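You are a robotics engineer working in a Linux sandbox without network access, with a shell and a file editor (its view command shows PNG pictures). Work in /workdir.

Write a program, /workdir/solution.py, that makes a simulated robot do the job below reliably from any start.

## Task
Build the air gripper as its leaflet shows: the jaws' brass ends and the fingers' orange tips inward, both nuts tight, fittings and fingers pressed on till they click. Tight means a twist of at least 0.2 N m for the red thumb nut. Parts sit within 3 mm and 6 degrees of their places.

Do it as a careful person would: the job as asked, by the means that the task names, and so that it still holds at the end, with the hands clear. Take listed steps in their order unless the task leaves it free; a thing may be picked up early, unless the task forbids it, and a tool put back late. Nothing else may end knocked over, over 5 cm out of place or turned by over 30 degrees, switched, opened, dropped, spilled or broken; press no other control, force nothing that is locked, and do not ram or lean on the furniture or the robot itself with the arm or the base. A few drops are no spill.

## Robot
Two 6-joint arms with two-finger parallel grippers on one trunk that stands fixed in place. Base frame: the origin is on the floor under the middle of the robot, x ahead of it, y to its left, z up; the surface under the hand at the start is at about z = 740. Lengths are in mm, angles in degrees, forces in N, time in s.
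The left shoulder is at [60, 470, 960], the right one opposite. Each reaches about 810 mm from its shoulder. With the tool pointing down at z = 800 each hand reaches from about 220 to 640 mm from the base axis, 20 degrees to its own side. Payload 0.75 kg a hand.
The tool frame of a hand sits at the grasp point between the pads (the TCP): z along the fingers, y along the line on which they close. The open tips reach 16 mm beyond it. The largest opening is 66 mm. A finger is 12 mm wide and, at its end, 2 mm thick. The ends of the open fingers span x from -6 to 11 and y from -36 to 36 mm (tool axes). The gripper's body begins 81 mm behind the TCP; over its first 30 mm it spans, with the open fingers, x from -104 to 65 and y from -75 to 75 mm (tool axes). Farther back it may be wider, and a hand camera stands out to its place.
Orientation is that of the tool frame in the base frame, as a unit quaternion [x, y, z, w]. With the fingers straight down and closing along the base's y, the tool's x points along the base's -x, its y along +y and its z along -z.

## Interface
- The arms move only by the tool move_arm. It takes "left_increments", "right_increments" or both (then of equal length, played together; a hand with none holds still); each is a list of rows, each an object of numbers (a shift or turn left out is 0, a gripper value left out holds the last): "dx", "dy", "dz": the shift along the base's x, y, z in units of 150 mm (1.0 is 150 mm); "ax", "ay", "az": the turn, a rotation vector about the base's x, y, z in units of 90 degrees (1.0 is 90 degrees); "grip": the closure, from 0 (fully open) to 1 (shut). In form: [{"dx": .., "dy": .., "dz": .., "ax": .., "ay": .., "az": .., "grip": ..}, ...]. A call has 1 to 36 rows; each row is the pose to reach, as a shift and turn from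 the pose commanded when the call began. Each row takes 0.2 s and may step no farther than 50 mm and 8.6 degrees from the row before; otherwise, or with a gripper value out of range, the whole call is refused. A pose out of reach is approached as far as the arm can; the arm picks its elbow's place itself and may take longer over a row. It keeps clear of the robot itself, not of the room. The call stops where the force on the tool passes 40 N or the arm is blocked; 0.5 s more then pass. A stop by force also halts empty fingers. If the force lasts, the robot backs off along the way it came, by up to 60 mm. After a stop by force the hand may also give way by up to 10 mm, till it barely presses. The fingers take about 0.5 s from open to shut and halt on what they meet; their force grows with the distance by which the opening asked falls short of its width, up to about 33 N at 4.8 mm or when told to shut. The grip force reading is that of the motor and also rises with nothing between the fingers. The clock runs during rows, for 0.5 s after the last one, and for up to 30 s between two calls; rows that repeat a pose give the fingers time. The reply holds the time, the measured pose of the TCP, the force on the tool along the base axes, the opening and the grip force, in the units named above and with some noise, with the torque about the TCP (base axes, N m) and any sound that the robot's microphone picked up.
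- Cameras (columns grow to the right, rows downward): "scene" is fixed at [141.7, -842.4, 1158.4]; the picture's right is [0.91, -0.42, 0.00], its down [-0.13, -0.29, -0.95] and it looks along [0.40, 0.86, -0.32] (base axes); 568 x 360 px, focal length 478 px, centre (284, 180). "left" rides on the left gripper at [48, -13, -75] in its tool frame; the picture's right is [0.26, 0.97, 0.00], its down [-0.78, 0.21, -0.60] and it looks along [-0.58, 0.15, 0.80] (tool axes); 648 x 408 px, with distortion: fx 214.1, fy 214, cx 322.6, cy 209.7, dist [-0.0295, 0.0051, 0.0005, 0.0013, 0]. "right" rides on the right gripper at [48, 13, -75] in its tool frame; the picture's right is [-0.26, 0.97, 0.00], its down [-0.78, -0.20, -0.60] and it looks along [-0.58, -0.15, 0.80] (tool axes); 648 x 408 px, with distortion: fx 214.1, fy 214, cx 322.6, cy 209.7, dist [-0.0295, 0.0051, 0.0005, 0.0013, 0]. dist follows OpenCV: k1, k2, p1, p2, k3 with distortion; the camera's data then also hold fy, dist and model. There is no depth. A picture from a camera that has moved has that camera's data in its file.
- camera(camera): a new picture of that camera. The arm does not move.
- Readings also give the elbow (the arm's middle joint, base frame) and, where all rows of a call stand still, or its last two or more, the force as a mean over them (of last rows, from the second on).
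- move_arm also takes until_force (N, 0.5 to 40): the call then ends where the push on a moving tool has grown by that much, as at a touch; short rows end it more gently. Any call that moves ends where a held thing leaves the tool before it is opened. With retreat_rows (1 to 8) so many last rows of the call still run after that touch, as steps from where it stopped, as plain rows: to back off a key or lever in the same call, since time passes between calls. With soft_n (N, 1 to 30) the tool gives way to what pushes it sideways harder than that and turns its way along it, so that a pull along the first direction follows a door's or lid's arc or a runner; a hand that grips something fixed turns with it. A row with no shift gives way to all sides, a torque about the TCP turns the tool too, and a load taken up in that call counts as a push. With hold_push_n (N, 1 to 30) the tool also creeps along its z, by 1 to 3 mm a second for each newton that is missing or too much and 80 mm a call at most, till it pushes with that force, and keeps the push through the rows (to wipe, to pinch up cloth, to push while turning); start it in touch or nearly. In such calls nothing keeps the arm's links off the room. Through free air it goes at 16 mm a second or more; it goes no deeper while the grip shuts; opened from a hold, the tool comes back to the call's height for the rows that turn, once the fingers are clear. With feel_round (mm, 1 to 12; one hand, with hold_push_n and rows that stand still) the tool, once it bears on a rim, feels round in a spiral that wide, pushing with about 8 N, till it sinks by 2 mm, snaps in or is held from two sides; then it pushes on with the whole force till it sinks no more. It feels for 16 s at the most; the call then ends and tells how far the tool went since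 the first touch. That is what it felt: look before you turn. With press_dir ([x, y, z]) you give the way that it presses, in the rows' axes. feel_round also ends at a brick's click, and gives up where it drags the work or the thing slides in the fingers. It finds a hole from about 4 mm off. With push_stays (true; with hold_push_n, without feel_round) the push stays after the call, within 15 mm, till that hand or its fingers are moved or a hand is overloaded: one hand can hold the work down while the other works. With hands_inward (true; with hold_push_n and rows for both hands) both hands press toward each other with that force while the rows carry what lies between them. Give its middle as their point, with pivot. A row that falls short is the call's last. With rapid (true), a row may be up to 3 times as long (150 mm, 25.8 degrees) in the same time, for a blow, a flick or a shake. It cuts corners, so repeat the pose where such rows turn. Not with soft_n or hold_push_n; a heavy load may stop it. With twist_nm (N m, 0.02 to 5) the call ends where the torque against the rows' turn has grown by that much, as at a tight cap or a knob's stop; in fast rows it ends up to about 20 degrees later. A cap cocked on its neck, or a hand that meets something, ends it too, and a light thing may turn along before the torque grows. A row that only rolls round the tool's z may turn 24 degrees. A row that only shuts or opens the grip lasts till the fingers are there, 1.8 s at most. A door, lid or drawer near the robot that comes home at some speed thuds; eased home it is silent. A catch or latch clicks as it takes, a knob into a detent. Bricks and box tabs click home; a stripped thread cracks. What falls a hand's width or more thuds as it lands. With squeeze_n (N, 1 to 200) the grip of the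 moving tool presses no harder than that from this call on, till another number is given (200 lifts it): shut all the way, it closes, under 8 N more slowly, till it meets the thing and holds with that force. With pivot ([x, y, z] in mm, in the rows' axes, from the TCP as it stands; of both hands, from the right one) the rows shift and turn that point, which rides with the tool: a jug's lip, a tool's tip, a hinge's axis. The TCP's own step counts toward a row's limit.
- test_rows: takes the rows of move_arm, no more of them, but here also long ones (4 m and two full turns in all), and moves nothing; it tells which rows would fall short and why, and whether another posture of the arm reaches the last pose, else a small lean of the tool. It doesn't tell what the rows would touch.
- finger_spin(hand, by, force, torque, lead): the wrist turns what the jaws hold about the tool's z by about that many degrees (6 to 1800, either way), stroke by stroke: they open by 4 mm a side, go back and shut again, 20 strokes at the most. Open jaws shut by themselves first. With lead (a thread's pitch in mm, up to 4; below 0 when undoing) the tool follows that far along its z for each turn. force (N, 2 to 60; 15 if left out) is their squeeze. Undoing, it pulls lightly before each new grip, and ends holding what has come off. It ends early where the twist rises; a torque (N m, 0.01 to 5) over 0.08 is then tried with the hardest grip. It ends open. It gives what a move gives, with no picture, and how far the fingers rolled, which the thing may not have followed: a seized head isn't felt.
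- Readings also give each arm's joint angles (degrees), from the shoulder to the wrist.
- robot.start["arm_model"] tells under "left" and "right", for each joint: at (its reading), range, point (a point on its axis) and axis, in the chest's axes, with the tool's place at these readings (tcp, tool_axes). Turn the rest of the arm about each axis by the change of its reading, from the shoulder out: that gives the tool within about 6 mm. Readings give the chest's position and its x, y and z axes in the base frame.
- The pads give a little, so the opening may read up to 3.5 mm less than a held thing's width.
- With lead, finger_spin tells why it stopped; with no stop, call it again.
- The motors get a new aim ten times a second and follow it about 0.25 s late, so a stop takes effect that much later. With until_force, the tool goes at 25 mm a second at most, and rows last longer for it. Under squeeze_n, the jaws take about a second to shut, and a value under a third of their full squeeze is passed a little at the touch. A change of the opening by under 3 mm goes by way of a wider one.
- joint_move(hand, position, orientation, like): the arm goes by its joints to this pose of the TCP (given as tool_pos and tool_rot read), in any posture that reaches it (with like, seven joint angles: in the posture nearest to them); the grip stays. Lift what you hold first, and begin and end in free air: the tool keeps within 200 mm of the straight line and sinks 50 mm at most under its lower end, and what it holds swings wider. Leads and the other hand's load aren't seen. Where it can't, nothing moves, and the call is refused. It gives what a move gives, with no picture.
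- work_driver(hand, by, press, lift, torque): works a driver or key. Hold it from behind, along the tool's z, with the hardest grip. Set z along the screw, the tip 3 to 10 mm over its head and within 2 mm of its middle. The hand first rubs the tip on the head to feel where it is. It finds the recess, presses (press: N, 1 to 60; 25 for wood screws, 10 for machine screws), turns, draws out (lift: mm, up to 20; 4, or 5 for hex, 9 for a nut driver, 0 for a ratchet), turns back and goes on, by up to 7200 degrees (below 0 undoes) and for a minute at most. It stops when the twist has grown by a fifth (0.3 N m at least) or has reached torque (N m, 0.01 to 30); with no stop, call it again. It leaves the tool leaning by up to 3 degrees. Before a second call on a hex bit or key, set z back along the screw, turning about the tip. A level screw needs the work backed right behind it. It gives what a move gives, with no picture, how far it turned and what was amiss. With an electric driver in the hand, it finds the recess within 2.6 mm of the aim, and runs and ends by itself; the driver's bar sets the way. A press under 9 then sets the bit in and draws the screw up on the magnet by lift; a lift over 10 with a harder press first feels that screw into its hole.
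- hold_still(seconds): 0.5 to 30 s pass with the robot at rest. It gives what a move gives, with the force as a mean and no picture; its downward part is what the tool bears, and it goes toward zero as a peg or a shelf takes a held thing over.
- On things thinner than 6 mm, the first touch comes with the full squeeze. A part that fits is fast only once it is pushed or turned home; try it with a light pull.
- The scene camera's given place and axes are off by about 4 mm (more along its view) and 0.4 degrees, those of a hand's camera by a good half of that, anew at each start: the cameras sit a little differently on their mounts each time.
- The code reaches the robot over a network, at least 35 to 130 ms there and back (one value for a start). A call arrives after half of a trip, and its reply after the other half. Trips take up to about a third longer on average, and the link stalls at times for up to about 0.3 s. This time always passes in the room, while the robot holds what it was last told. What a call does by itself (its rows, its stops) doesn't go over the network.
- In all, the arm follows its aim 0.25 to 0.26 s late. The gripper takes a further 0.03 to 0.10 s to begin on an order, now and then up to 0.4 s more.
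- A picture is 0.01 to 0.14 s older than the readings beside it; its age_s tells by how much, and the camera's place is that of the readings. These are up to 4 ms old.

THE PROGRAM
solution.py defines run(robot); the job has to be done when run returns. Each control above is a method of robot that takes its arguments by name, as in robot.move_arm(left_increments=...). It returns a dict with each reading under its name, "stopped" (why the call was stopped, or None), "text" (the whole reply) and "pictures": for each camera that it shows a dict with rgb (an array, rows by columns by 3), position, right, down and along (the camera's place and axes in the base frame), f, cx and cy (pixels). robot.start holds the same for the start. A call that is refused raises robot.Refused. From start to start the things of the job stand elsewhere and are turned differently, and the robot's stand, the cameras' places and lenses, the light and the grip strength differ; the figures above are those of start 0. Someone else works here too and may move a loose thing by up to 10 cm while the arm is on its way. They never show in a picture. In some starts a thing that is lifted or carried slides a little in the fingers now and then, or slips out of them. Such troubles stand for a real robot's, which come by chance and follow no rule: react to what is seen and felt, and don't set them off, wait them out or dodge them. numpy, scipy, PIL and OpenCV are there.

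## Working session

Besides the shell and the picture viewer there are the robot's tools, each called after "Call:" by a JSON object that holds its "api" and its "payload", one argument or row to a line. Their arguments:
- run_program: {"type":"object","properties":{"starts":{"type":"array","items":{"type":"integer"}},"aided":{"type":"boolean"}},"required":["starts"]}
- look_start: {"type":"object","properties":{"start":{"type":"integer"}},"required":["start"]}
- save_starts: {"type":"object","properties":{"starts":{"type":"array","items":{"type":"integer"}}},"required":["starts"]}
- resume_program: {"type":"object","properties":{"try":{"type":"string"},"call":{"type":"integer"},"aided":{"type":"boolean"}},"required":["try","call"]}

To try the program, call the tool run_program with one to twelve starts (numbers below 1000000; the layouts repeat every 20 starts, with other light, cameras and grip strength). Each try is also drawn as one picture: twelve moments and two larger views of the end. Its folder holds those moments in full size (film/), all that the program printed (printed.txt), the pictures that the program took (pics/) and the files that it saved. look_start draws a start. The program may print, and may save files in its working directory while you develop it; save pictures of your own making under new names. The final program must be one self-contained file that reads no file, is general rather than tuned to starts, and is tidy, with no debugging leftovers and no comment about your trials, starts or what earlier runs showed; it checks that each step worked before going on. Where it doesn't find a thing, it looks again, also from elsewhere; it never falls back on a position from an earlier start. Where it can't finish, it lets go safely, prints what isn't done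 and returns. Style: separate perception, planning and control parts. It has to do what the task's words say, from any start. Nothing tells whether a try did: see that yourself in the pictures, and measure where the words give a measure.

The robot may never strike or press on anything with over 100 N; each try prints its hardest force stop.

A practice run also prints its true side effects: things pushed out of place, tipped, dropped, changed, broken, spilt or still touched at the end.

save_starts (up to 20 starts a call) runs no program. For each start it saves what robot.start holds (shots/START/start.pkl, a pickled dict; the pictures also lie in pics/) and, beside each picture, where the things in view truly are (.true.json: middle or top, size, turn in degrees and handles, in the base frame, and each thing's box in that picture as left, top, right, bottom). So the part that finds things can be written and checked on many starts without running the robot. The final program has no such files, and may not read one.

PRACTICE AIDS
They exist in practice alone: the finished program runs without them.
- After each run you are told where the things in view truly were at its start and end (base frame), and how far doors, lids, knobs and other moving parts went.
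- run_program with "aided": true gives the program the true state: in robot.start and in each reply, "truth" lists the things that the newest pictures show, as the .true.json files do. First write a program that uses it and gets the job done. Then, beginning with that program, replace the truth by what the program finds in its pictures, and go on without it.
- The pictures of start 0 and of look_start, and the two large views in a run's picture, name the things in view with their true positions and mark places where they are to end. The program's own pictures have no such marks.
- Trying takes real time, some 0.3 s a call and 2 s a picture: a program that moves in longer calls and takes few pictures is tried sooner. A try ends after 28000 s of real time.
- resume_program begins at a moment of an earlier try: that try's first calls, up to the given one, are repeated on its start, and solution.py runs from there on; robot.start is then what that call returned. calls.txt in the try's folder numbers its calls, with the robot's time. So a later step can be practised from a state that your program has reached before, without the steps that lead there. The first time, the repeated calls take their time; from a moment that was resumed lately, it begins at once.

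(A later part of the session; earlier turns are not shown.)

```bash
cd /workdir && cat src/g_planning.py
```

```text
# ======================================================================================
# Planning: room, reach and ways
# ======================================================================================

DOWN = np.diag([-1.0, 1.0, -1.0])
PINCH = np.array([PAD_X, 0.0, 13.0])
LEAST_SLACK, EASY_SLACK = 10.0, 38.0
LEAST_ELBOW_RISE = 51.0
STAND_EDGE, STAND_BERTH = np.array([171.0, 794.0]), 38.0
HAND_BOXES = {
    "rail": ((-27, 27), (-76, 76), (-112, -80)),
    "camera": ((25, 65), (-27, 27), (-93, -67)),
    "bracket": ((-112, -27), (-28, 28), (-137, -90)),
    "wrist": ((-38, 38), (-38, 38), (-235, -112)),
}


def tool_pose(pinch, yaw=0.0, lean=0.0):
    """The tool with its pads at a point, turned about the vertical, then leaning about the line they close on."""
    rotation = turn((0, 0, yaw)) @ turn((0, -lean, 0)) @ DOWN
    return pose(pinch - rotation @ PINCH, rotation)


class Hull:
    """A convex piece of the hand or its load, in the tool's frame, that is to keep a margin."""

    def __init__(self, points, margin=0.0):
        self.points, self.margin = np.asarray(points, float), margin
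        self.planes = np.unique(ConvexHull(self.points).equations.round(4), axis=0)


@functools.cache
def hand_hulls(width):
    hulls = [Hull(list(itertools.product(*box)), 5.0) for box in HAND_BOXES.values()]
    for shape, margin in ((FINGER_BLADE, 0.0), (FINGER_KNUCKLE, 2.0)):
        hulls += [Hull(points, margin) for points in both_fingers(shape, width)]
    return hulls


@functools.cache
def wire_points(kind):
    """Points along all edges of a kind's solids."""
    points = []
    for _, corners in kind.shape.solids:
        lower, upper = np.split(corners[::max(1, len(corners) // 24)], 2)
        for starts, ends in ((lower, upper), (lower, np.roll(lower, 1, 0)), (upper, np.roll(upper, 1, 0))):
            for start, end in zip(starts, ends):
                points.append(np.linspace(start, end, int(np.linalg.norm(end - start) / 4) + 2))
    return np.concatenate(points)


class Room:
    """The table, the things on it and the robot's stand, as obstacles."""

    FAR = 40.0

    def __init__(self, placed, floor):
        """placed lists (kind, pose)."""
        self.floor = floor
        self.points = np.concatenate([apply(place, wire_points(kind)) for kind, place in placed] + [np.zeros((0, 3))])
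        shape = Shape()
        for kind, place in placed:
            shape.include(kind.shape, place, edges=False)
        self.planes = [planes for planes, _ in shape.solids]
        self.low = np.array([corners.min(0) for _, corners in shape.solids]).reshape(-1, 3) - self.FAR
        self.high = np.array([corners.max(0) for _, corners in shape.solids]).reshape(-1, 3) + self.FAR

    def clearance(self, tool, hulls):
        """About the smallest distance between the hulls and the obstacles."""
        corners = apply(tool, np.concatenate([hull.points for hull in hulls]))
        margins = np.concatenate([np.full(len(hull.points), hull.margin) for hull in hulls])
        off_stand = np.linalg.norm(np.maximum(corners[:, ::2] - STAND_EDGE, 0), axis=1) - STAND_BERTH
        least = min(self.FAR, (corners[:, 2] - self.floor - margins).min(), (off_stand - margins).min())
        near = ((corners[:, None] > self.low) & (corners[:, None] < self.high)).all(2)
        for index in np.flatnonzero(near.any(0)):
            planes, chosen = self.planes[index], near[:, index]
            least = min(least, ((corners[chosen] @ planes[:, :3].T - planes[:, 3]).max(1) - margins[chosen]).min())
        within = ((self.points > corners.min(0) - self.FAR) & (self.points < corners.max(0) + self.FAR)).all(1)
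        points = apply(inverse(tool), self.points[within])
        for hull in hulls if len(points) else ():
            least = min(least, (points @ hull.planes[:, :3].T + hull.planes[:, 3]).max(1).min() - hull.margin)
        return least


def strain(linkage, tool):
    """What a pose of the tool asks of an arm; infinite where it can't be taken."""
    slack = linkage.slack(tool)
    if slack < LEAST_SLACK:
        return np.inf
    stretch = 0.04 * max(EASY_SLACK - slack, 0) ** 2 + 6 * max(LEAST_SLACK + 6 - slack, 0)
    twist, pitch, roll = np.abs(linkage.wrist_angles(tool))
    elbow_rise = linkage.elbow(tool)[2] - linkage.shoulder[2]
    if twist > 80 or not 14 < pitch < 115 or roll > 163 or elbow_rise < LEAST_ELBOW_RISE:
        return np.inf
    return stretch + 0.1 * twist + 0.05 * roll + 0.3 * max(roll - 110, 0) + 0.5 * max(30 - pitch, 0)


def within_reach(linkage, tool, slack=LEAST_SLACK):
    """The pose, drawn toward the shoulder on its level as far as it must be."""
    line = linkage.wrist(tool) - linkage.shoulder
    span = linkage.upper_arm + linkage.forearm - slack
    excess = np.linalg.norm(line[:2]) - np.sqrt(max(span ** 2 - line[2] ** 2, 0))
    return pose(tool[:3, 3] - max(excess, 0) * unit(line * (1, 1, 0)), tool[:3, :3])


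def blend(linkage, start, end, share):
    """A pose between two others, on a way that keeps the wrist's roll within its range."""
    along = unit((1 - share) * start[:3, 2] + share * end[:3, 2])
    position = (1 - share) * start[:3, 3] + share * end[:3, 3]
    swing = np.cross(start[:3, 2], along)
    tool = pose(position, turn(unit(swing) * np.degrees(np.arcsin(np.linalg.norm(swing)))) @ start[:3, :3])
    roll = (1 - share) * linkage.wrist_angles(start)[2] + share * linkage.wrist_angles(end)[2]
    return pose(position, turn(along * (roll - linkage.wrist_angles(tool)[2])) @ tool[:3, :3])


def leg(linkage, start, end, first=12.0, last=12.0, fastest=42.0):
    """Poses from one to another whose steps, in mm, grow from the first and shrink to the last."""
    step = gap(end, start)
    roll = abs(linkage.wrist_angles(end)[2] - linkage.wrist_angles(start)[2])
    swing = np.degrees(np.arccos(np.clip(start[:3, 2] @ end[:3, 2], -1, 1)))
    length = max(np.linalg.norm(step[:3]), 5.5 * max(np.linalg.norm(step[3:]), np.hypot(roll, swing)), 1e-3)
    marks = [0.0]
    while marks[-1] < length:
        marks.append(marks[-1] + min(fastest, first + 0.7 * marks[-1], last + 0.4 * (length - marks[-1])))
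    if np.linalg.norm(step[3:]) < 10 and roll < 90:
        return [nudged(start, step * mark / marks[-1]) for mark in marks[1:]]
    return [blend(linkage, start, end, mark / marks[-1]) for mark in marks[1:-1]] + [end]


def way(linkage, room, hulls, start, goal):
    """Poses that lead clear of the room from the start to the goal and come down on it from above.

    They keep away from the stretched arm, which is slow to follow.
    """
    near_goal = within_reach(linkage, raised(goal, 12))
    best = (-np.inf, None)
    for height in (0, 810, 845, 880, 915, 950, 1000):
        over_start = within_reach(linkage, raised(start, max(height - start[2, 3], 0)), 28.0)
        over_goal = within_reach(linkage, raised(goal, max(height - goal[2, 3], 28)), 28.0)
        rise = leg(linkage, start, over_start, 14, 25) if height > start[2, 3] else []
        across = leg(linkage, over_start if rise else start, over_goal, 25, 20)
        across = [within_reach(linkage, tool, 22.0) for tool in across]
        fall = leg(linkage, over_goal, near_goal, 16, 7) + leg(linkage, near_goal, goal, 6, 4)
        margin = min(room.clearance(raised(tool, -8), hulls) for tool in across)
        best = max(best, (margin, rise + across + fall), key=lambda option: option[0])
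        if margin > 14:
            break
    return best[1]


# ======================================================================================
# Planning: grasps and seats
# ======================================================================================

class Hold:
    """A way to pinch a thing: the point on it, the turn of the hand about its z and its width there.

    A slanted hold, for a fallen part, closes at an angle to its cross-section. A makeshift hold meets
    the part on its edges or off its middle; the part may turn in it.
    """

    def __init__(self, point, yaw, width, for_seat=True, slant=0):
        self.point, self.width = np.array(point, float), width
        self.frame = pose(point, turn((0, 0, yaw)) @ turn((slant, 0, 0)))
        self.makeshift = yaw % 90 != 0 or slant % 90 != 0 or abs(point[0]) > 10
        self.for_seat = for_seat and not self.makeshift
        self.least_width = 5.0 if slant else width - 4.5

    def grasp(self, lean):
        """The tool's pose in the thing's frame."""
        return self.frame @ tool_pose(np.zeros(3), 0, lean)


@functools.cache
def slanted_holds(kind):
    holds, yaws = [], (0,) if kind.round else (0, 90)
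    for yaw, slant, sense in itertools.product(yaws, (90, 25, 45, 65, 115, 135, 155), (1, -1)):
        hold = Hold((0, 0, kind.middle[2]), yaw, 0.0, slant=sense * slant)
        points = apply(inverse(hold.frame), wire_points(kind))
        hold.width = 2 * np.abs(points[np.abs(points[:, 2]) < 10, 1]).max()
        holds += [hold] * bool(hold.width < OPEN_WIDTH - 12)
    return holds


HOLDS = {
    "fitting": [Hold((0, 0, 20), 0, 14)],
    "sensor": [Hold((0, 0, 31), 0, 13)],
    "piston": [Hold((0, 0, 19), 0, 12)],
    "guide": [Hold((0, 0, 8), 90, 48), *(Hold((rail, 0, 10.5), 90, 15.5) for rail in (-16.2, 16.2))],
    "jaw": [Hold((0, 0, 21), yaw + skew, 13 if skew else 12) for skew in (0, -20, 20) for yaw in (0, 90, 180, 270)],
    "cover": [Hold((0, 0, 3), 90, 48), *(Hold((rail, 0, 3.5), 90, 15.5) for rail in (-15.3, 15.3))],
    "nut": [Hold((-2, 0, 19), 0, 25)],
    "finger": [*(Hold((0, 0, 36), yaw + skew, 21 if skew else 18.5) for skew in (0, -15, 15) for yaw in (90, 270)),
               *(Hold((0, 5.6, 42), yaw, 30, for_seat=False) for yaw in (0, 180))],
}
LYING_HOLDS = {**HOLDS, "piston": [Hold((0, 0, 24.5), 0, 12)]}
GRASP_PLAY, RELEASE_PLAY = 16.0, 8.0
MAT_GRAZE, MOST_LEAN = 2.5, 62.0
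CLEAR, TIGHT = 1.5, -4.0
EASY_COST, AWKWARD_COST, MAKESHIFT_COST = 40.0, 90.0, 30.0
STAGES = {"left": (330, -50), "right": (400, -240)}
ARC_STEP, ARC_SLACK = 8, 26.0
THREAD_LENGTH, THREAD_PITCH = 7.4, 1.25


class Seat:
    """Where a part belongs: on which thing and where on it.

    Its guidance begins at depth above that place. The hand brings it down to the height short, from
    where it falls or is screwed home. mouth is the height of the first over the second.
    """

    def __init__(self, name, base, place, depth, short=0.0, clicks=False):
        self.name, self.base, self.place = name, base, place
        self.mouth, self.short, self.clicks = depth - short, short, clicks
        self.threaded = name == "nut"
        self.part, self.done = None, False

    @property
    def pose(self):
        base = self.base.part or self.base if isinstance(self.base, Seat) else self.base
        return base.pose @ self.place


def seats_in_order(body):
    """The leaflet's steps."""
    fittings = [Seat("fitting", body, pose((x, y, z - 11)), 11, clicks=True) for x, y, z in PORTS[::-1]]
    sensors = [Seat("sensor", body, pose((x, y, z - 20)), 20) for x, y, z in SENSOR_HOLES[::-1]]
    piston = Seat("piston", body, pose((0, 0, BLOCK_TOP - 20)), 20, short=7)
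    guide = Seat("guide", body, pose((0, 0, BLOCK_TOP)), STUD_TOP - BLOCK_TOP)
    jaws = [Seat("jaw", guide, upright(0, side * 23.5, 4, 90 + 90 * side), 12) for side in (1, -1)]
    cover = Seat("cover", body, pose((0, 0, BLOCK_TOP + GUIDE_HEIGHT)), 19)
    nuts = [Seat("nut", body, pose((0, side * STUD_Y, BLOCK_TOP + GUIDE_HEIGHT + COVER_HEIGHT)), 9, short=THREAD_LENGTH)
            for side in (-1, 1)]
    fingers = [Seat("finger", jaw, pose((0, 0, 18)), 13, clicks=True) for jaw in jaws]
    return [*fittings, *sensors, piston, guide, *jaws, cover, *nuts, *fingers]


class Plan:
    """One carrying of a thing: by which hand, held how, taken under which of its turns, and to what pose."""

    def __init__(self, side, thing, hold, lean, spin, goal, cost):
        self.side, self.thing, self.hold = side, thing, hold
        self.lean = lean  # dev
        self.spin, self.goal, self.cost = spin, goal, cost
        self.grasp = hold.grasp(lean)
        self.seat = None

    @property
    def end(self):
        """The thing's pose at its goal, as it is known now."""
        return raised(self.seat.pose, self.seat.short) @ self.goal if self.seat else self.goal

    @property
    def put(self):
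        """The tool's pose that brings the thing there, as it sits in the hand now."""
        return self.end @ inverse(self.thing.place.value)

    def clearing(self, place):
        """How far the hand has to rise for its tips to be clear above the thing at a pose."""
        return ((self.thing.kind.corners - self.hold.point) @ place[2, :3]).max() + 8

    @property
    def take(self):
        """The tool's pose at the thing, as it is known now."""
        return self.thing.pose @ spun(self.spin) @ self.grasp


def cheapest(plans):
    return min(filter(None, plans), key=lambda plan: plan.cost, default=None)


class Planner:
    """Chooses grasps that serve both where a thing is and where it has to go.

    foreseen are seats that count as filled. failed are poses of the tool that led to a setback.
    """

    def __init__(self, world, foreseen=()):
        self.world = world
        self.foreseen = [(KINDS[seat.name], seat.pose) for seat in foreseen]
        self.failed = []

    def room(self, *but, also=(), floor=TABLE_Z - MAT_GRAZE):
        placed = [(thing.kind, thing.pose) for thing in self.world.known(*but) if not thing.holder]
        return Room([*placed, *self.foreseen, *also], floor)

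    def effort(self, side, tool, rise):
        """The cost of a pose at which the hand takes or leaves a thing, and above which it must be able to rise."""
        linkage = self.world.hands[side].linkage
        lean, roll = 180 - tilt_of(tool), abs(np.degrees(np.arcsin(tool[2, 1])))
        if lean > MOST_LEAN or roll > 30 or linkage.slack(raised(tool, rise)) < LEAST_SLACK:
            return np.inf
        failures = sum(np.abs(gap(tool, other)).max() < 7 for other in self.failed)
        return strain(linkage, tool) + 0.5 * lean + roll + 25 * failures

    def best_turn(self, side, room, places, grasp, opening, rise, least=CLEAR):
        """Among poses of a thing, the cost and index of the one that a hand serves best with that grasp.

        A pose at which the hand may brush against something costs so much that it is a last resort.
        """
        tools = [place @ grasp for place in places]
        costs = [self.effort(side, tool, rise) for tool in tools]
        best = (np.inf, None)
        for index in np.argsort(costs):
            if costs[index] >= best[0]:
                break
            clearance = min(room.clearance(raised(tools[index], lift), hand_hulls(opening)) for lift in (0, rise / 2))
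            if clearance > least:
                cost = costs[index] + 3 * max(5 - clearance, 0) + (clearance < CLEAR) * (150 - 20 * clearance)
                best = min(best, (cost, index), key=lambda option: option[0])
        return best

    def carry(self, side, thing, start, goals, depth, holds, leans):
        """The best plan for one hand to take the thing from a pose to one of the goal poses, or None."""
        room, room_there = self.room(thing, also=[(thing.kind, start)]), self.room(thing)
        starts = [start @ spun(angle) for angle in thing.kind.turns]
        best = None
        for lean, hold in itertools.product(sorted(leans, key=abs), holds):
            extra = MAKESHIFT_COST * hold.makeshift
            if best and best.cost <= extra + abs(lean) * (not fallen(start)):
                continue
            grasp = hold.grasp(lean)
            take, spin = self.best_turn(side, room, starts, grasp, min(hold.width + GRASP_PLAY, OPEN_WIDTH), 25, TIGHT)
            if spin is None or best and take + extra > best.cost:
                continue
            put, goal = self.best_turn(side, room_there, goals, grasp, hold.width + RELEASE_PLAY, depth + 15)
            if goal is not None and (not best or take + put + extra < best.cost):
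                best = Plan(side, thing, hold, lean, thing.kind.turns[spin], goals[goal], take + put + extra)
        return best

    def to_seat(self, thing, seat):
        goals = [raised(seat.pose, seat.short) @ spun(angle) for angle in thing.kind.turns]
        holds = [hold for hold in HOLDS[seat.name] if hold.for_seat]
        leans = range(0 if seat.threaded else -28, 29, 4)
        plan = self.carry("right", thing, thing.pose, goals, seat.mouth, holds, leans)
        if plan:
            plan.seat, plan.goal = seat, inverse(raised(seat.pose, seat.short)) @ plan.goal
        return plan

    def mat_goals(self, side, thing, rest):
        """Poses for the thing, so resting, on a place of the mat that has room round it and suits the right hand."""
        points = self.room(thing).points
        spots = np.array(list(itertools.product(range(290, 461, 10), range(-380, 61, 10))), float)
        free = cKDTree(points[:, :2]).query(spots)[0] - thing.kind.radius
        costs = np.linalg.norm(spots - STAGES[side], axis=1) + 4 * np.maximum(45 - free, 0) + 1000 * (free < 15)
        x, y = spots[costs.argmin()]
        step = 15 if thing.kind.round and not lies(rest) else 30
        return [upright(x, y, TABLE_Z, angle) @ rest for angle in range(-180, 180, step)]

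    def stand_up(self, side, thing, start):
        """A plan that stands the thing upright where the right hand can take it to its seat.

        One that lies head down is more than the hand can turn; it is let go aslant and rights itself.
        """
        kind, short = thing.kind, tilt_of(start) - 90
        tilts = [(short, 0), (-short, 0), (0, short), (0, -short)] if 10 < short < 30 else [(0, 0)]
        goals = [goal for tilt in tilts for goal in self.mat_goals(side, thing, kind.resting(turn((*tilt, 0))))]
        holds = (LYING_HOLDS if lies(start) else HOLDS)[kind.name]
        return self.carry(side, thing, start, goals, 0, holds, range(-70, 71, 5))

    def shift(self, side, thing, goals):
        """A plan that takes a fallen thing, in any way that it can be pinched, to one of the goals."""
        holds = LYING_HOLDS[thing.kind.name] + slanted_holds(thing.kind)
        return self.carry(side, thing, thing.pose, goals, 0, holds, range(-175, 181, 5))

    def side_goals(self, side, thing):
        return [goal for rest in thing.kind.side_rests for goal in self.mat_goals(side, thing, rest)]

    def lay_ready(self, side, thing):
        """A plan that lays a fallen thing on its side in such a way that the same hand can then stand it up."""
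        sequels = [(goal, self.stand_up(side, thing, goal)) for goal in self.side_goals(side, thing)]
        return self.shift(side, thing, [goal for goal, sequel in sequels if sequel and sequel.cost < AWKWARD_COST])

    def fetch(self, side, thing):
        """A plan that only brings a fallen thing into the open, or lays it down if it stands there on its head."""
        if not thing.staged:
            return self.shift(side, thing, self.mat_goals(side, thing, thing.kind.resting(thing.pose[:3, :3])))
        return self.shift(side, thing, self.side_goals(side, thing)) if tilt_of(thing.pose) > 150 else None

    def to_mat(self, thing):
        """Stands the thing on the mat; if it has fallen and that is awkward, prepares for it."""
        plan = cheapest(self.stand_up(side, thing, thing.pose) for side in STAGES)
        if lies(thing.pose) and not (plan and thing.staged):
            for prepare, side in itertools.product((self.lay_ready, self.fetch), ("right", "left")):
                if not plan or plan.cost > AWKWARD_COST:
                    plan = cheapest([plan, prepare(side, thing)])
        return plan

    def next_move(self, thing, seat):
        """Straight to the seat where that is easy, else by way of the mat."""
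        direct = self.to_seat(thing, seat)
        if direct and (direct.cost < EASY_COST or thing.staged):
            return direct
        return self.to_mat(thing) or direct

    def early_move(self, thing, seats):
        """A plan that fetches a thing to the mat if the seats, once filled, would make it harder to reach."""
        now, later = self.to_mat(thing), Planner(self.world, seats).to_mat(thing)
        return now if now and (not later or later.cost > now.cost + 3) else None

    def suits(self, plan):
        """Whether the hand can still finish a plan, with the thing as it now sits in the fingers."""
        opening = plan.hold.width + RELEASE_PLAY
        return (np.isfinite(strain(self.world.hands[plan.side].linkage, plan.put))
                and self.room().clearance(plan.put, hand_hulls(opening)) > -1.5)

    def divert(self, plan):
        """Changes a plan so that the held thing goes to the mat: upright if the hand can, else as it hangs."""
        thing, grasp = plan.thing, inverse(plan.thing.place.value)
        for rest in (thing.kind.rests[0], thing.kind.resting(thing.pose[:3, :3])):
            goals = self.mat_goals(plan.side, thing, rest)
            index = self.best_turn(plan.side, self.room(), goals, grasp, plan.hold.width + RELEASE_PLAY, 15)[1]
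            if index is not None:
                break
        plan.seat, plan.goal = None, goals[len(goals) // 2 if index is None else index]

    def arc(self, tool, axis, sense, most):
        """Poses, one at least, by which the right hand swings about an upright axis as far as it easily can."""
        hand, tools = self.world.hands["right"], []
        for angle in np.arange(ARC_STEP, most + 1, ARC_STEP):
            swung = about(axis, (0, 0, sense * angle)) @ tool
            read = hand.read_for(swung)
            if tools and (strain(hand.linkage, read) > 30 or hand.linkage.slack(read) < ARC_SLACK):
                break
            tools.append(swung)
        return tools

    def winding_grasp(self, seat, height, stroke, depth):
        """The hand, deeper than usual, at a nut that high over its seat, wound back for a clockwise stroke."""
        axis = raised(seat.pose, height)[:3, 3]
        outward = heading(axis - self.world.hands["right"].linkage.shoulder)
        options = []
        for lean in range(0, 29, 2):
            middle = pose(axis) @ spun(outward) @ tool_pose(HOLDS["nut"][0].point, 0, lean) @ pose((0, 0, depth))
            tools = self.arc(middle, axis, 1, stroke / 2)
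            options.append((2 * ARC_STEP * len(tools) / stroke - lean / 100, tools[-1]))
        return max(options, key=lambda option: option[0])[1]
```

```bash
cd /workdir && cat src/i_job.py
```

```text
# ======================================================================================
# Control: the job
# ======================================================================================

PARKS = {"left": tool_pose((270, 300, 980), -50), "right": tool_pose((320, -330, 960), 40)}
LOOKOUTS = {
    "left": [((400, 110, 925), 0), ((330, 130, 925), 0), ((480, 130, 925), 30)],
    "right": [((420, -130, 925), 0), ((400, -300, 925), 0), ((560, -300, 925), 0), ((540, -230, 925), 60),
              ((560, -340, 900), -50), ((600, -260, 900), 20), ((330, -220, 925), -40)],
}
ROUND_ABOUT = [((-45, 0), 0), ((-120, 0), 0), ((10, -70), 50), ((0, 70), -50), ((50, 0), 0)]
TRAVEL_FLOOR = TABLE_Z + 40
WIDE_SEARCH = (1.0, 4.0)
MOST_RISE = 3.5
MOST_CARRIES, MOST_STROKES, FIRM_STROKES = 14, 60, 4
LONG_STROKE, SHORT_STROKE = 296, 48
FIRST_TWIST, FIRM_TWIST, MOST_TWIST = 0.15, 0.28, 0.5
NUT_HOLD = HOLDS["nut"][0]
NUT_OPENING = NUT_HOLD.width + 12


class Unfinished(Exception):
    """The job can't go on."""


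class Job:
    def __init__(self, robot):
        self.robot, self.world = robot, World(robot.start)
        self.planner = Planner(self.world)
        self.arms = {side: Arm(robot, hand) for side, hand in self.world.hands.items()}
        self.seats = seats_in_order(self.world.one("body"))
        self.parked = set()

    # Getting about

    def hulls(self, arm, opening=None):
        load = self.world.held_by(arm.hand)
        hulls = hand_hulls(round(opening or arm.hand.width))
        return hulls + [Hull(apply(load.place.value, load.kind.corners))] if load else hulls

    def travel(self, arm, goal, opening=None):
        arm.travel(self.planner.room(floor=TRAVEL_FLOOR), goal, self.hulls(arm, opening), opening)

    def park(self, arm):
        for _ in range(3):
            if arm.side not in self.parked:
                try:
                    self.travel(arm, PARKS[arm.side])
                    self.parked.add(arm.side)
                except Setback:
                    arm.lift(40)

    def go(self, arm, goal, opening=None):
        """Takes one hand to a pose, after the other has made room."""
        for other in self.arms.values():
            if other is not arm:
                self.park(other)
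        self.parked.discard(arm.side)
        self.travel(arm, within_reach(arm.hand.linkage, goal), opening)

    def line_up(self, arm, goal, tolerance):
        """Sinks to a pose in free air, and corrects what it is off sideways."""
        for _ in range(3):
            arm.approach(goal, 3.0 if arm.tool[2, 3] - goal[2, 3] < 25 else 6.0)
            off = gap(goal, arm.tool)
            note("lined up", off)  # dev
            if np.linalg.norm(off[:2]) < tolerance:
                return
            goal = raised(goal, -min(1.0, off[2] + 1.0)) if off[2] > -1 else goal

    def back_off(self, arm, opening, height=28):
        with contextlib.suppress(Setback):
            arm.set_opening(opening)
        arm.settle()
        arm.lift(height)

    # Looking

    def look(self, arm, *but):
        """Takes a picture and learns from it of all things, but for the given ones."""
        reply = self.robot.camera(camera=arm.side)
        view = self.world.take_in(reply["pictures"][arm.side], arm.side, *but)
        _looked(self, view, reply, but)  # dev
        return view

    def look_from(self, side, spot, yaw):
        arm, room = self.arms[side], self.planner.room()
        tool = tool_pose(spot, yaw)
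        while room.clearance(within_reach(arm.hand.linkage, tool, EASY_SLACK), hand_hulls(OPEN_WIDTH)) < 20:
            tool = raised(tool, 10)
        with contextlib.suppress(Setback):
            self.go(arm, within_reach(arm.hand.linkage, tool, 20.0), OPEN_WIDTH)
        return self.look(arm)

    def survey(self):
        world = self.world
        for spot, yaw in LOOKOUTS["left"]:
            world.find(self.look_from("left", spot, yaw), "board")
            if world.one("board").known:
                break
        for number, (spot, yaw) in enumerate(LOOKOUTS["right"]):
            view = self.look_from("right", spot, yaw)
            world.find_body(view)
            world.find_leaflet(view)
            for name in ("guide", "cover", *(("finger", "jaw") if number > 0 else ())):
                world.find(view, name)
            if all(thing.known for thing in world.things) and world.sure_of_body:
                break
        _report(self)  # dev
        self.seek_missing()
        self.confirm_body()

    def confirm_body(self):
        """Looks at the body from more sides while its place or its front is in doubt."""
        body = self.world.one("body")
        for shift, yaw in ROUND_ABOUT:
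            if body.known and not self.world.sure_of_body:
                note("CONFIRM", self.world.body_votes, body.misses)  # dev
                self.world.find_body(self.look_from("right", (*(body.pose[:2, 3] + shift), TABLE_Z + 160), yaw))
                if not body.known:
                    self.seek(body)
        if not body.known:
            raise Unfinished("the body wasn't found")

    def seek(self, thing):
        """Looks for a thing where it was last or a little back along its way, then all over the table."""
        lookouts = [(side, spot, yaw) for side in LOOKOUTS for spot, yaw in LOOKOUTS[side]]
        if thing.met:
            back = (thing.hints[0] - thing.pose)[:2, 3] if thing.hints else np.zeros(2)
            last = thing.pose[:2, 3] + min(np.linalg.norm(back), 70) * unit(back)
            side = "left" if last[1] > 0 else "right"
            lookouts.sort(key=lambda lookout: np.linalg.norm(lookout[1][:2] - last))
            lookouts[:0] = [(side, (*(last + shift), TABLE_Z + 90), yaw) for shift, yaw in ROUND_ABOUT]
        thing.sought = True
        for lookout in lookouts:
            self.world.find(self.look_from(*lookout), thing.kind.name, thorough=True)
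            if thing.known:
                return

    def seek_missing(self):
        for thing in self.world.things:
            if thing.kind.keys and not thing.known and not thing.sought:
                self.seek(thing)

    def sight_goal(self, plan):
        """Sees from close by that the thing is about where the plan takes it from."""
        thing, planned = plan.thing, plan.take
        view = self.look(self.arms[plan.side], thing)
        seen = self.world.observe(view, thing, WIDE_SEARCH)
        _sighted(self, view, thing)  # dev
        if not seen:
            self.world.lose(thing)
            self.world.find(view, thing.kind.name, thorough=True)
        if not seen or np.abs(gap(plan.take, planned)).max() > 10:
            raise Setback(f"the {thing.kind.name} isn't where it was")

    def sight_load(self, plan):
        """Sees how the thing sits in the fingers."""
        arm = self.arms[plan.side]
        self.check_grip(arm, plan.hold)
        view = self.look(arm)
        self.world.observe(view, plan.thing, WIDE_SEARCH)
        _sighted(self, view, plan.thing)  # dev
        note("in hand", gap(plan.thing.place.value, inverse(plan.grasp)))  # dev

    def rise(self, arm, thing):
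        """How far a part is seen above its place. A part that seems high or doesn't show gets a second look."""
        rises = []
        for _ in range(2):
            rise = self.world.rise(self.look(arm, thing), thing)
            if rise is not None and rise < MOST_RISE:
                return rise
            rises.append(rise)
            arm.lift(15)
        return 0.0 if None in rises else min(rises)

    # Taking and putting

    @staticmethod
    def check_grip(arm, hold):
        if not hold.least_width < arm.hand.width < hold.width + 2.5:
            raise Setback("the fingers don't hold the part")

    def pick(self, plan):
        arm, thing = self.arms[plan.side], plan.thing
        clearing = plan.clearing(thing.pose)
        self.go(arm, raised(plan.take, clearing + 10), min(plan.hold.width + GRASP_PLAY, OPEN_WIDTH))
        self.sight_goal(plan)
        self.line_up(arm, raised(plan.take, clearing), 3.5)
        for tolerance in (3.0, 4.0, 10.0):
            arm.approach(plan.take)
            note("at take, off", gap(plan.take, arm.tool))  # dev
            if np.linalg.norm(gap(plan.take, arm.tool)[:3]) < tolerance:
                break
        else:
            raise Setback("the hand doesn't get to the part")
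        arm.set_opening(0)
        note("closed", arm.hand.width, arm.reply[arm.side + "_grasp_force"], gap(plan.take, arm.tool))  # dev
        self.world.take_up(thing, arm.hand, plan.spin, plan.hold.point, plan.grasp)
        self.check_grip(arm, plan.hold)
        arm.lift(22)
        self.check_grip(arm, plan.hold)
        if plan.seat:
            self.sight_load(plan)

    def let_go(self, plan, place, shift):
        arm = self.arms[plan.side]
        self.world.put_down(plan.thing, place, shift)
        self.back_off(arm, plan.hold.width + RELEASE_PLAY, plan.clearing(place) + 4)

    def set_down(self, plan):
        arm, thing = self.arms[plan.side], plan.thing
        self.go(arm, raised(plan.put, 14))
        self.sight_load(plan)
        if not self.planner.suits(plan):
            raise Setback("the place on the mat isn't free any more")
        plan.goal = levelled(thing.pose, plan.goal)
        arm.glide(raised(plan.put, -2), 3.0)
        note("down, off", gap(plan.put, arm.tool), arm.force)  # dev
        if self.height(plan) > 10:
            raise Setback("the part doesn't get down to the mat")
        rest = plan.goal if lies(plan.goal) else raised(thing.kind.rests[0], TABLE_Z)
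        self.let_go(plan, levelled(thing.pose, rest), 1.5)
        thing.staged = True

    # Fitting the parts

    def height(self, plan):
        """How far the held part still is above where the hand is to bring it."""
        return self.arms[plan.side].tool[2, 3] - plan.put[2, 3]

    def sink(self, plan, height, stir):
        """Lowers the part to a height. If it catches it is stirred, and if it binds when well in, pressed lightly."""
        arm = self.arms[plan.side]
        goal, enough = raised(plan.put, height), max(height + 3.2, 4.0)
        arm.glide(goal, 3.0)
        note("sunk to", round(height, 1), gap(goal, arm.tool), arm.force)  # dev
        if self.height(plan) > enough:
            angles = np.radians(np.arange(0, 541, 36))
            arm.follow([nudged(goal, np.r_[radius * np.cos(angle), radius * np.sin(angle), 0, 0, 0, 0])
                        for angle, radius in zip(angles, stir * np.sin(angles / 3) ** 2)])
            note("STIRRED", gap(goal, arm.tool), arm.force)  # dev
        if enough < self.height(plan) < plan.seat.mouth - 5:
            arm.press(goal, 7)
            arm.ease()
            note("PRESSED", gap(goal, arm.tool), arm.force)  # dev
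        if self.height(plan) > enough:
            raise Setback(f"the {plan.seat.name} catches on its way in")

    def press_home(self, plan):
        """Pushes harder and harder until the part clicks."""
        arm = self.arms[plan.side]
        for beyond in (9, 15, 22, 30):
            if arm.clicked:
                break
            arm.press(plan.put, beyond)
            note("pushed, off", gap(plan.put, arm.tool), arm.force)  # dev
        arm.ease()
        note("eased, off", gap(plan.put, arm.tool), arm.force)  # dev
        if not arm.clicked:
            raise Setback(f"the {plan.seat.name} doesn't click")

    def insert(self, plan, attempt):
        arm, seat = self.arms[plan.side], plan.seat
        if attempt == 0 or apart(plan.put, arm.tool) > 15:
            self.go(arm, raised(plan.put, seat.mouth + 16))
            self.sight_load(plan)
        self.line_up(arm, raised(plan.put, seat.mouth + 8), 5.0)
        self.sight_load(plan)
        if not self.planner.suits(plan):
            raise Setback(f"the {seat.name} sits badly in the fingers")
        self.line_up(arm, raised(plan.put, seat.mouth + 4), 1.5)
        arm.clicked = False
        for height in np.linspace(seat.mouth - 5, -3, int((seat.mouth - 2) / 7) + 1 + (seat.mouth > 4)):
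            self.sink(plan, height, 3.0 + attempt)
        self.check_grip(arm, plan.hold)
        if seat.clicks:
            self.press_home(plan)
        if seat.threaded:
            arm.follow(self.planner.arc(arm.hand.true_for(arm.aim), seat.pose[:3, 3], -1, SHORT_STROKE))
        self.let_go(plan, plan.end if seat.threaded else seat.pose @ plan.goal, 0.5)
        self.check_seat(plan)

    def check_seat(self, plan):
        arm, thing, seat = self.arms[plan.side], plan.thing, plan.seat
        rise = self.rise(arm, thing)
        note("SEATED", seat.name, round(rise, 1))  # dev
        if not (arm.clicked if seat.clicks else rise < MOST_RISE):
            self.world.put_down(thing, raised(thing.pose, rise), 0.5)
            raise Setback(f"the {seat.name} didn't stay down")
        thing.seat, seat.part = seat, thing

    # Tightening the nuts

    def wind_back(self, seat, height, stroke, depth):
        """Brings the open hand round the nut to where a clockwise stroke begins, and returns that stroke."""
        arm, axis = self.arms["right"], seat.pose[:3, 3]
        start = self.planner.winding_grasp(seat, height, stroke, depth)
        if np.linalg.norm(gap(start, arm.tool)[:3]) > 20 or arm.tool[2, 3] > start[2, 3] + 12:
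            self.go(arm, raised(start, 24), NUT_OPENING)
            self.look(arm, seat.part)
            self.line_up(arm, raised(start, 16), 2.5)
        else:
            tools = [start] + self.planner.arc(start, axis, -1, LONG_STROKE)
            here = np.argmax([tool[:3, 1] @ arm.tool[:3, 1] for tool in tools])
            arm.follow(tools[here::-1], NUT_OPENING)
            arm.settle()
        note("back", gap(start, arm.tool))  # dev
        if np.abs(gap(start, arm.tool)[:3]).max() > 3.0:
            arm.approach(start, 3.0)
        return self.planner.arc(start, axis, -1, stroke)

    def run_down(self, seat, height):
        """One long stroke. Returns the nut's new height and whether it has begun to resist."""
        arm = self.arms["right"]
        stroke = self.wind_back(seat, height, min(360 * height / THREAD_PITCH + SHORT_STROKE, LONG_STROKE), 2)
        resists = not arm.follow(stroke, 0, twist_nm=FIRST_TWIST)
        if not resists:
            self.check_grip(arm, NUT_HOLD)
        left_out = (angle_about(UP, stroke[-1][:3, 1], arm.tool[:3, 1]) + 20) % 360 - 20
        note("turned", round(ARC_STEP * len(stroke) - left_out), "RESISTS" * resists, "height", round(height, 1), "twist", round(arm.twist, 2), arm.force, arm.hand.width, gap(stroke[-1], arm.tool), _nut(seat))  # dev
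        return max(height - THREAD_PITCH * (ARC_STEP * len(stroke) - left_out) / 360, 0.0), resists

    def wrench(self, seat, height):
        """One short stroke with a deep grip, step by step. Returns the highest twist once the grip has settled."""
        arm = self.arms["right"]
        stroke = self.wind_back(seat, height, SHORT_STROKE, 7)
        arm.set_opening(0)
        twists = []
        for tool, short in itertools.product(stroke, (ARC_STEP / 2, 0)):
            arm.follow([about(seat.pose[:3, 3], short * UP) @ tool])
            self.check_grip(arm, NUT_HOLD)
            twists.append(arm.twist)
            if arm.twist > MOST_TWIST:
                break
        note("wrenched", " ".join(f"{t:.2f}" for t in twists), arm.force, arm.hand.width, gap(tool, arm.tool), _nut(seat))  # dev
        return max(twists[2:] or twists)

    def tighten(self, seat):
        """Screws the nut down until it has stood a firm twist in several strokes, and tells whether it has.

        The twist counts from what the wrist reads while the nut turns freely.
        """
        arm, nut = self.arms["right"], seat.part
        height, resists, idle, firm, setbacks = THREAD_LENGTH, False, [0.0], 0, 0
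        for _ in range(MOST_STROKES):
            try:
                if height > 0 and not resists:
                    height, resists = self.run_down(seat, height)
                    idle += [] if resists else [arm.twist]
                else:
                    twist = self.wrench(seat, height) - np.median(idle)
                    resists = twist > FIRST_TWIST + 0.05
                    firm = firm + (twist > FIRM_TWIST) if resists else 0
                setbacks = 0
            except Setback as setback:
                note("SETBACK in tighten", setback)  # dev
                self.back_off(arm, NUT_OPENING)
                setbacks += 1
            if firm == FIRM_STROKES or setbacks == 4:
                break
        self.back_off(arm, NUT_OPENING)
        if setbacks and height > THREAD_LENGTH - 1:
            self.world.lose(nut, nut.pose)
            seat.part = None
            return False
        self.world.put_down(nut, seat.pose, 0.3)
        note("TIGHT", firm, round(np.median(idle), 2), _nut(seat))  # dev
        return self.rise(arm, nut) < MOST_RISE and firm == FIRM_STROKES

    # The whole job

    def deliver(self, plan):
        """Brings the held thing to its seat; if that fails again and again, to the mat, to be taken anew."""
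        arm, last = self.arms[plan.side], 5
        for attempt in range(last + 1):
            try:
                return self.insert(plan, attempt) if plan.seat else self.set_down(plan)
            except Setback as setback:
                if not plan.thing.holder or attempt == last:
                    raise
                print(f"Trying again: {setback}.")
                note("SETBACK in deliver", setback)  # dev
                self.check_grip(arm, plan.hold)
                arm.settle()
                arm.lift(max(plan.seat.mouth + 10 - self.height(plan), 10) if plan.seat else 15)
                if attempt >= 2 or not self.planner.suits(plan):
                    self.planner.divert(plan)

    def carry_out(self, plan):
        """Tries a plan. After a setback the hand is empty and clear."""
        note("PLAN", plan.thing.kind.name, plan.side, "lean", plan.lean, "*" * plan.hold.makeshift, "yaw", round(yaw_of(plan.take)), "seat" if plan.seat else (plan.goal[:2, 3], round(tilt_of(plan.goal))), round(plan.cost))  # dev
        arm, thing, take = self.arms[plan.side], plan.thing, plan.take
        hints = [thing.pose, *([plan.end, plan.seat.pose @ plan.goal] if plan.seat else [])]
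        try:
            self.pick(plan)
            self.deliver(plan)
        except Setback as setback:
            print(f"Starting over with the {thing.kind.name}: {setback}.")
            note("SETBACK", setback)  # dev
            self.planner.failed.append(take)
            thing.staged = False
            if thing.holder:
                self.world.lose(thing, *hints)
            self.back_off(arm, max(arm.opening, plan.hold.width + RELEASE_PLAY))

    def choose(self, seat):
        """The next plan toward filling a seat. A part that is already there comes first."""
        self.seek_missing()
        spare = [thing for thing in self.world.all(seat.name) if not thing.seat]
        for forget in (lambda thing: self.world.lose(thing, thing.pose), self.world.doubt, None):
            known = [thing for thing in spare if thing.known]
            known = [thing for thing in known if apart(thing.pose, seat.pose) < 12] or known
            plans = list(filter(None, (self.planner.next_move(thing, seat) for thing in known)))
            if plans:
                return min(plans, key=lambda plan: (not plan.seat, plan.cost))
            for thing in spare if forget else ():
                forget(thing)
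                self.seek(thing)
        raise Unfinished(f"no {seat.name} was found within reach")

    def fill(self, seat):
        for _ in range(MOST_CARRIES):
            if not any(other.part for other in self.seats):
                self.confirm_body()
            self.carry_out(self.choose(seat))
            seat.done = bool(seat.part) and (not seat.threaded or self.tighten(seat))
            if seat.part:
                return
        raise Unfinished(f"the {seat.name} doesn't go to its place")

    def clear_surroundings(self):
        """Parts that the growing gripper would make harder to reach are fetched to the mat first."""
        for name in ("jaw", "finger"):
            last = max(number for number, seat in enumerate(self.seats) if seat.name == name)
            for thing, _ in itertools.product(self.world.all(name), range(3)):
                self.seek_missing()
                if thing.known and not (thing.seat or thing.staged or thing.may_wait):
                    plan = self.planner.early_move(thing, self.seats[:last])
                    thing.may_wait = not plan
                    if plan:
                        self.carry_out(plan)

    def build(self):
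        self.survey()
        for seat in self.seats:
            self.clear_surroundings()
            self.fill(seat)

    def withdraw(self):
        for arm in self.arms.values():
            self.park(arm)


def run(robot):
    robot = _tap(robot)  # dev
    job = Job(robot)
    return _dev_run(job)  # dev
    try:
        job.build()
    except Unfinished as trouble:
        print(f"Can't go on: {trouble}.")
    job.withdraw()
    undone = [seat.name for seat in job.seats if not seat.done]
    print(f"Not fitted or not tight: {', '.join(undone)}." if undone else "The gripper is built.")
```

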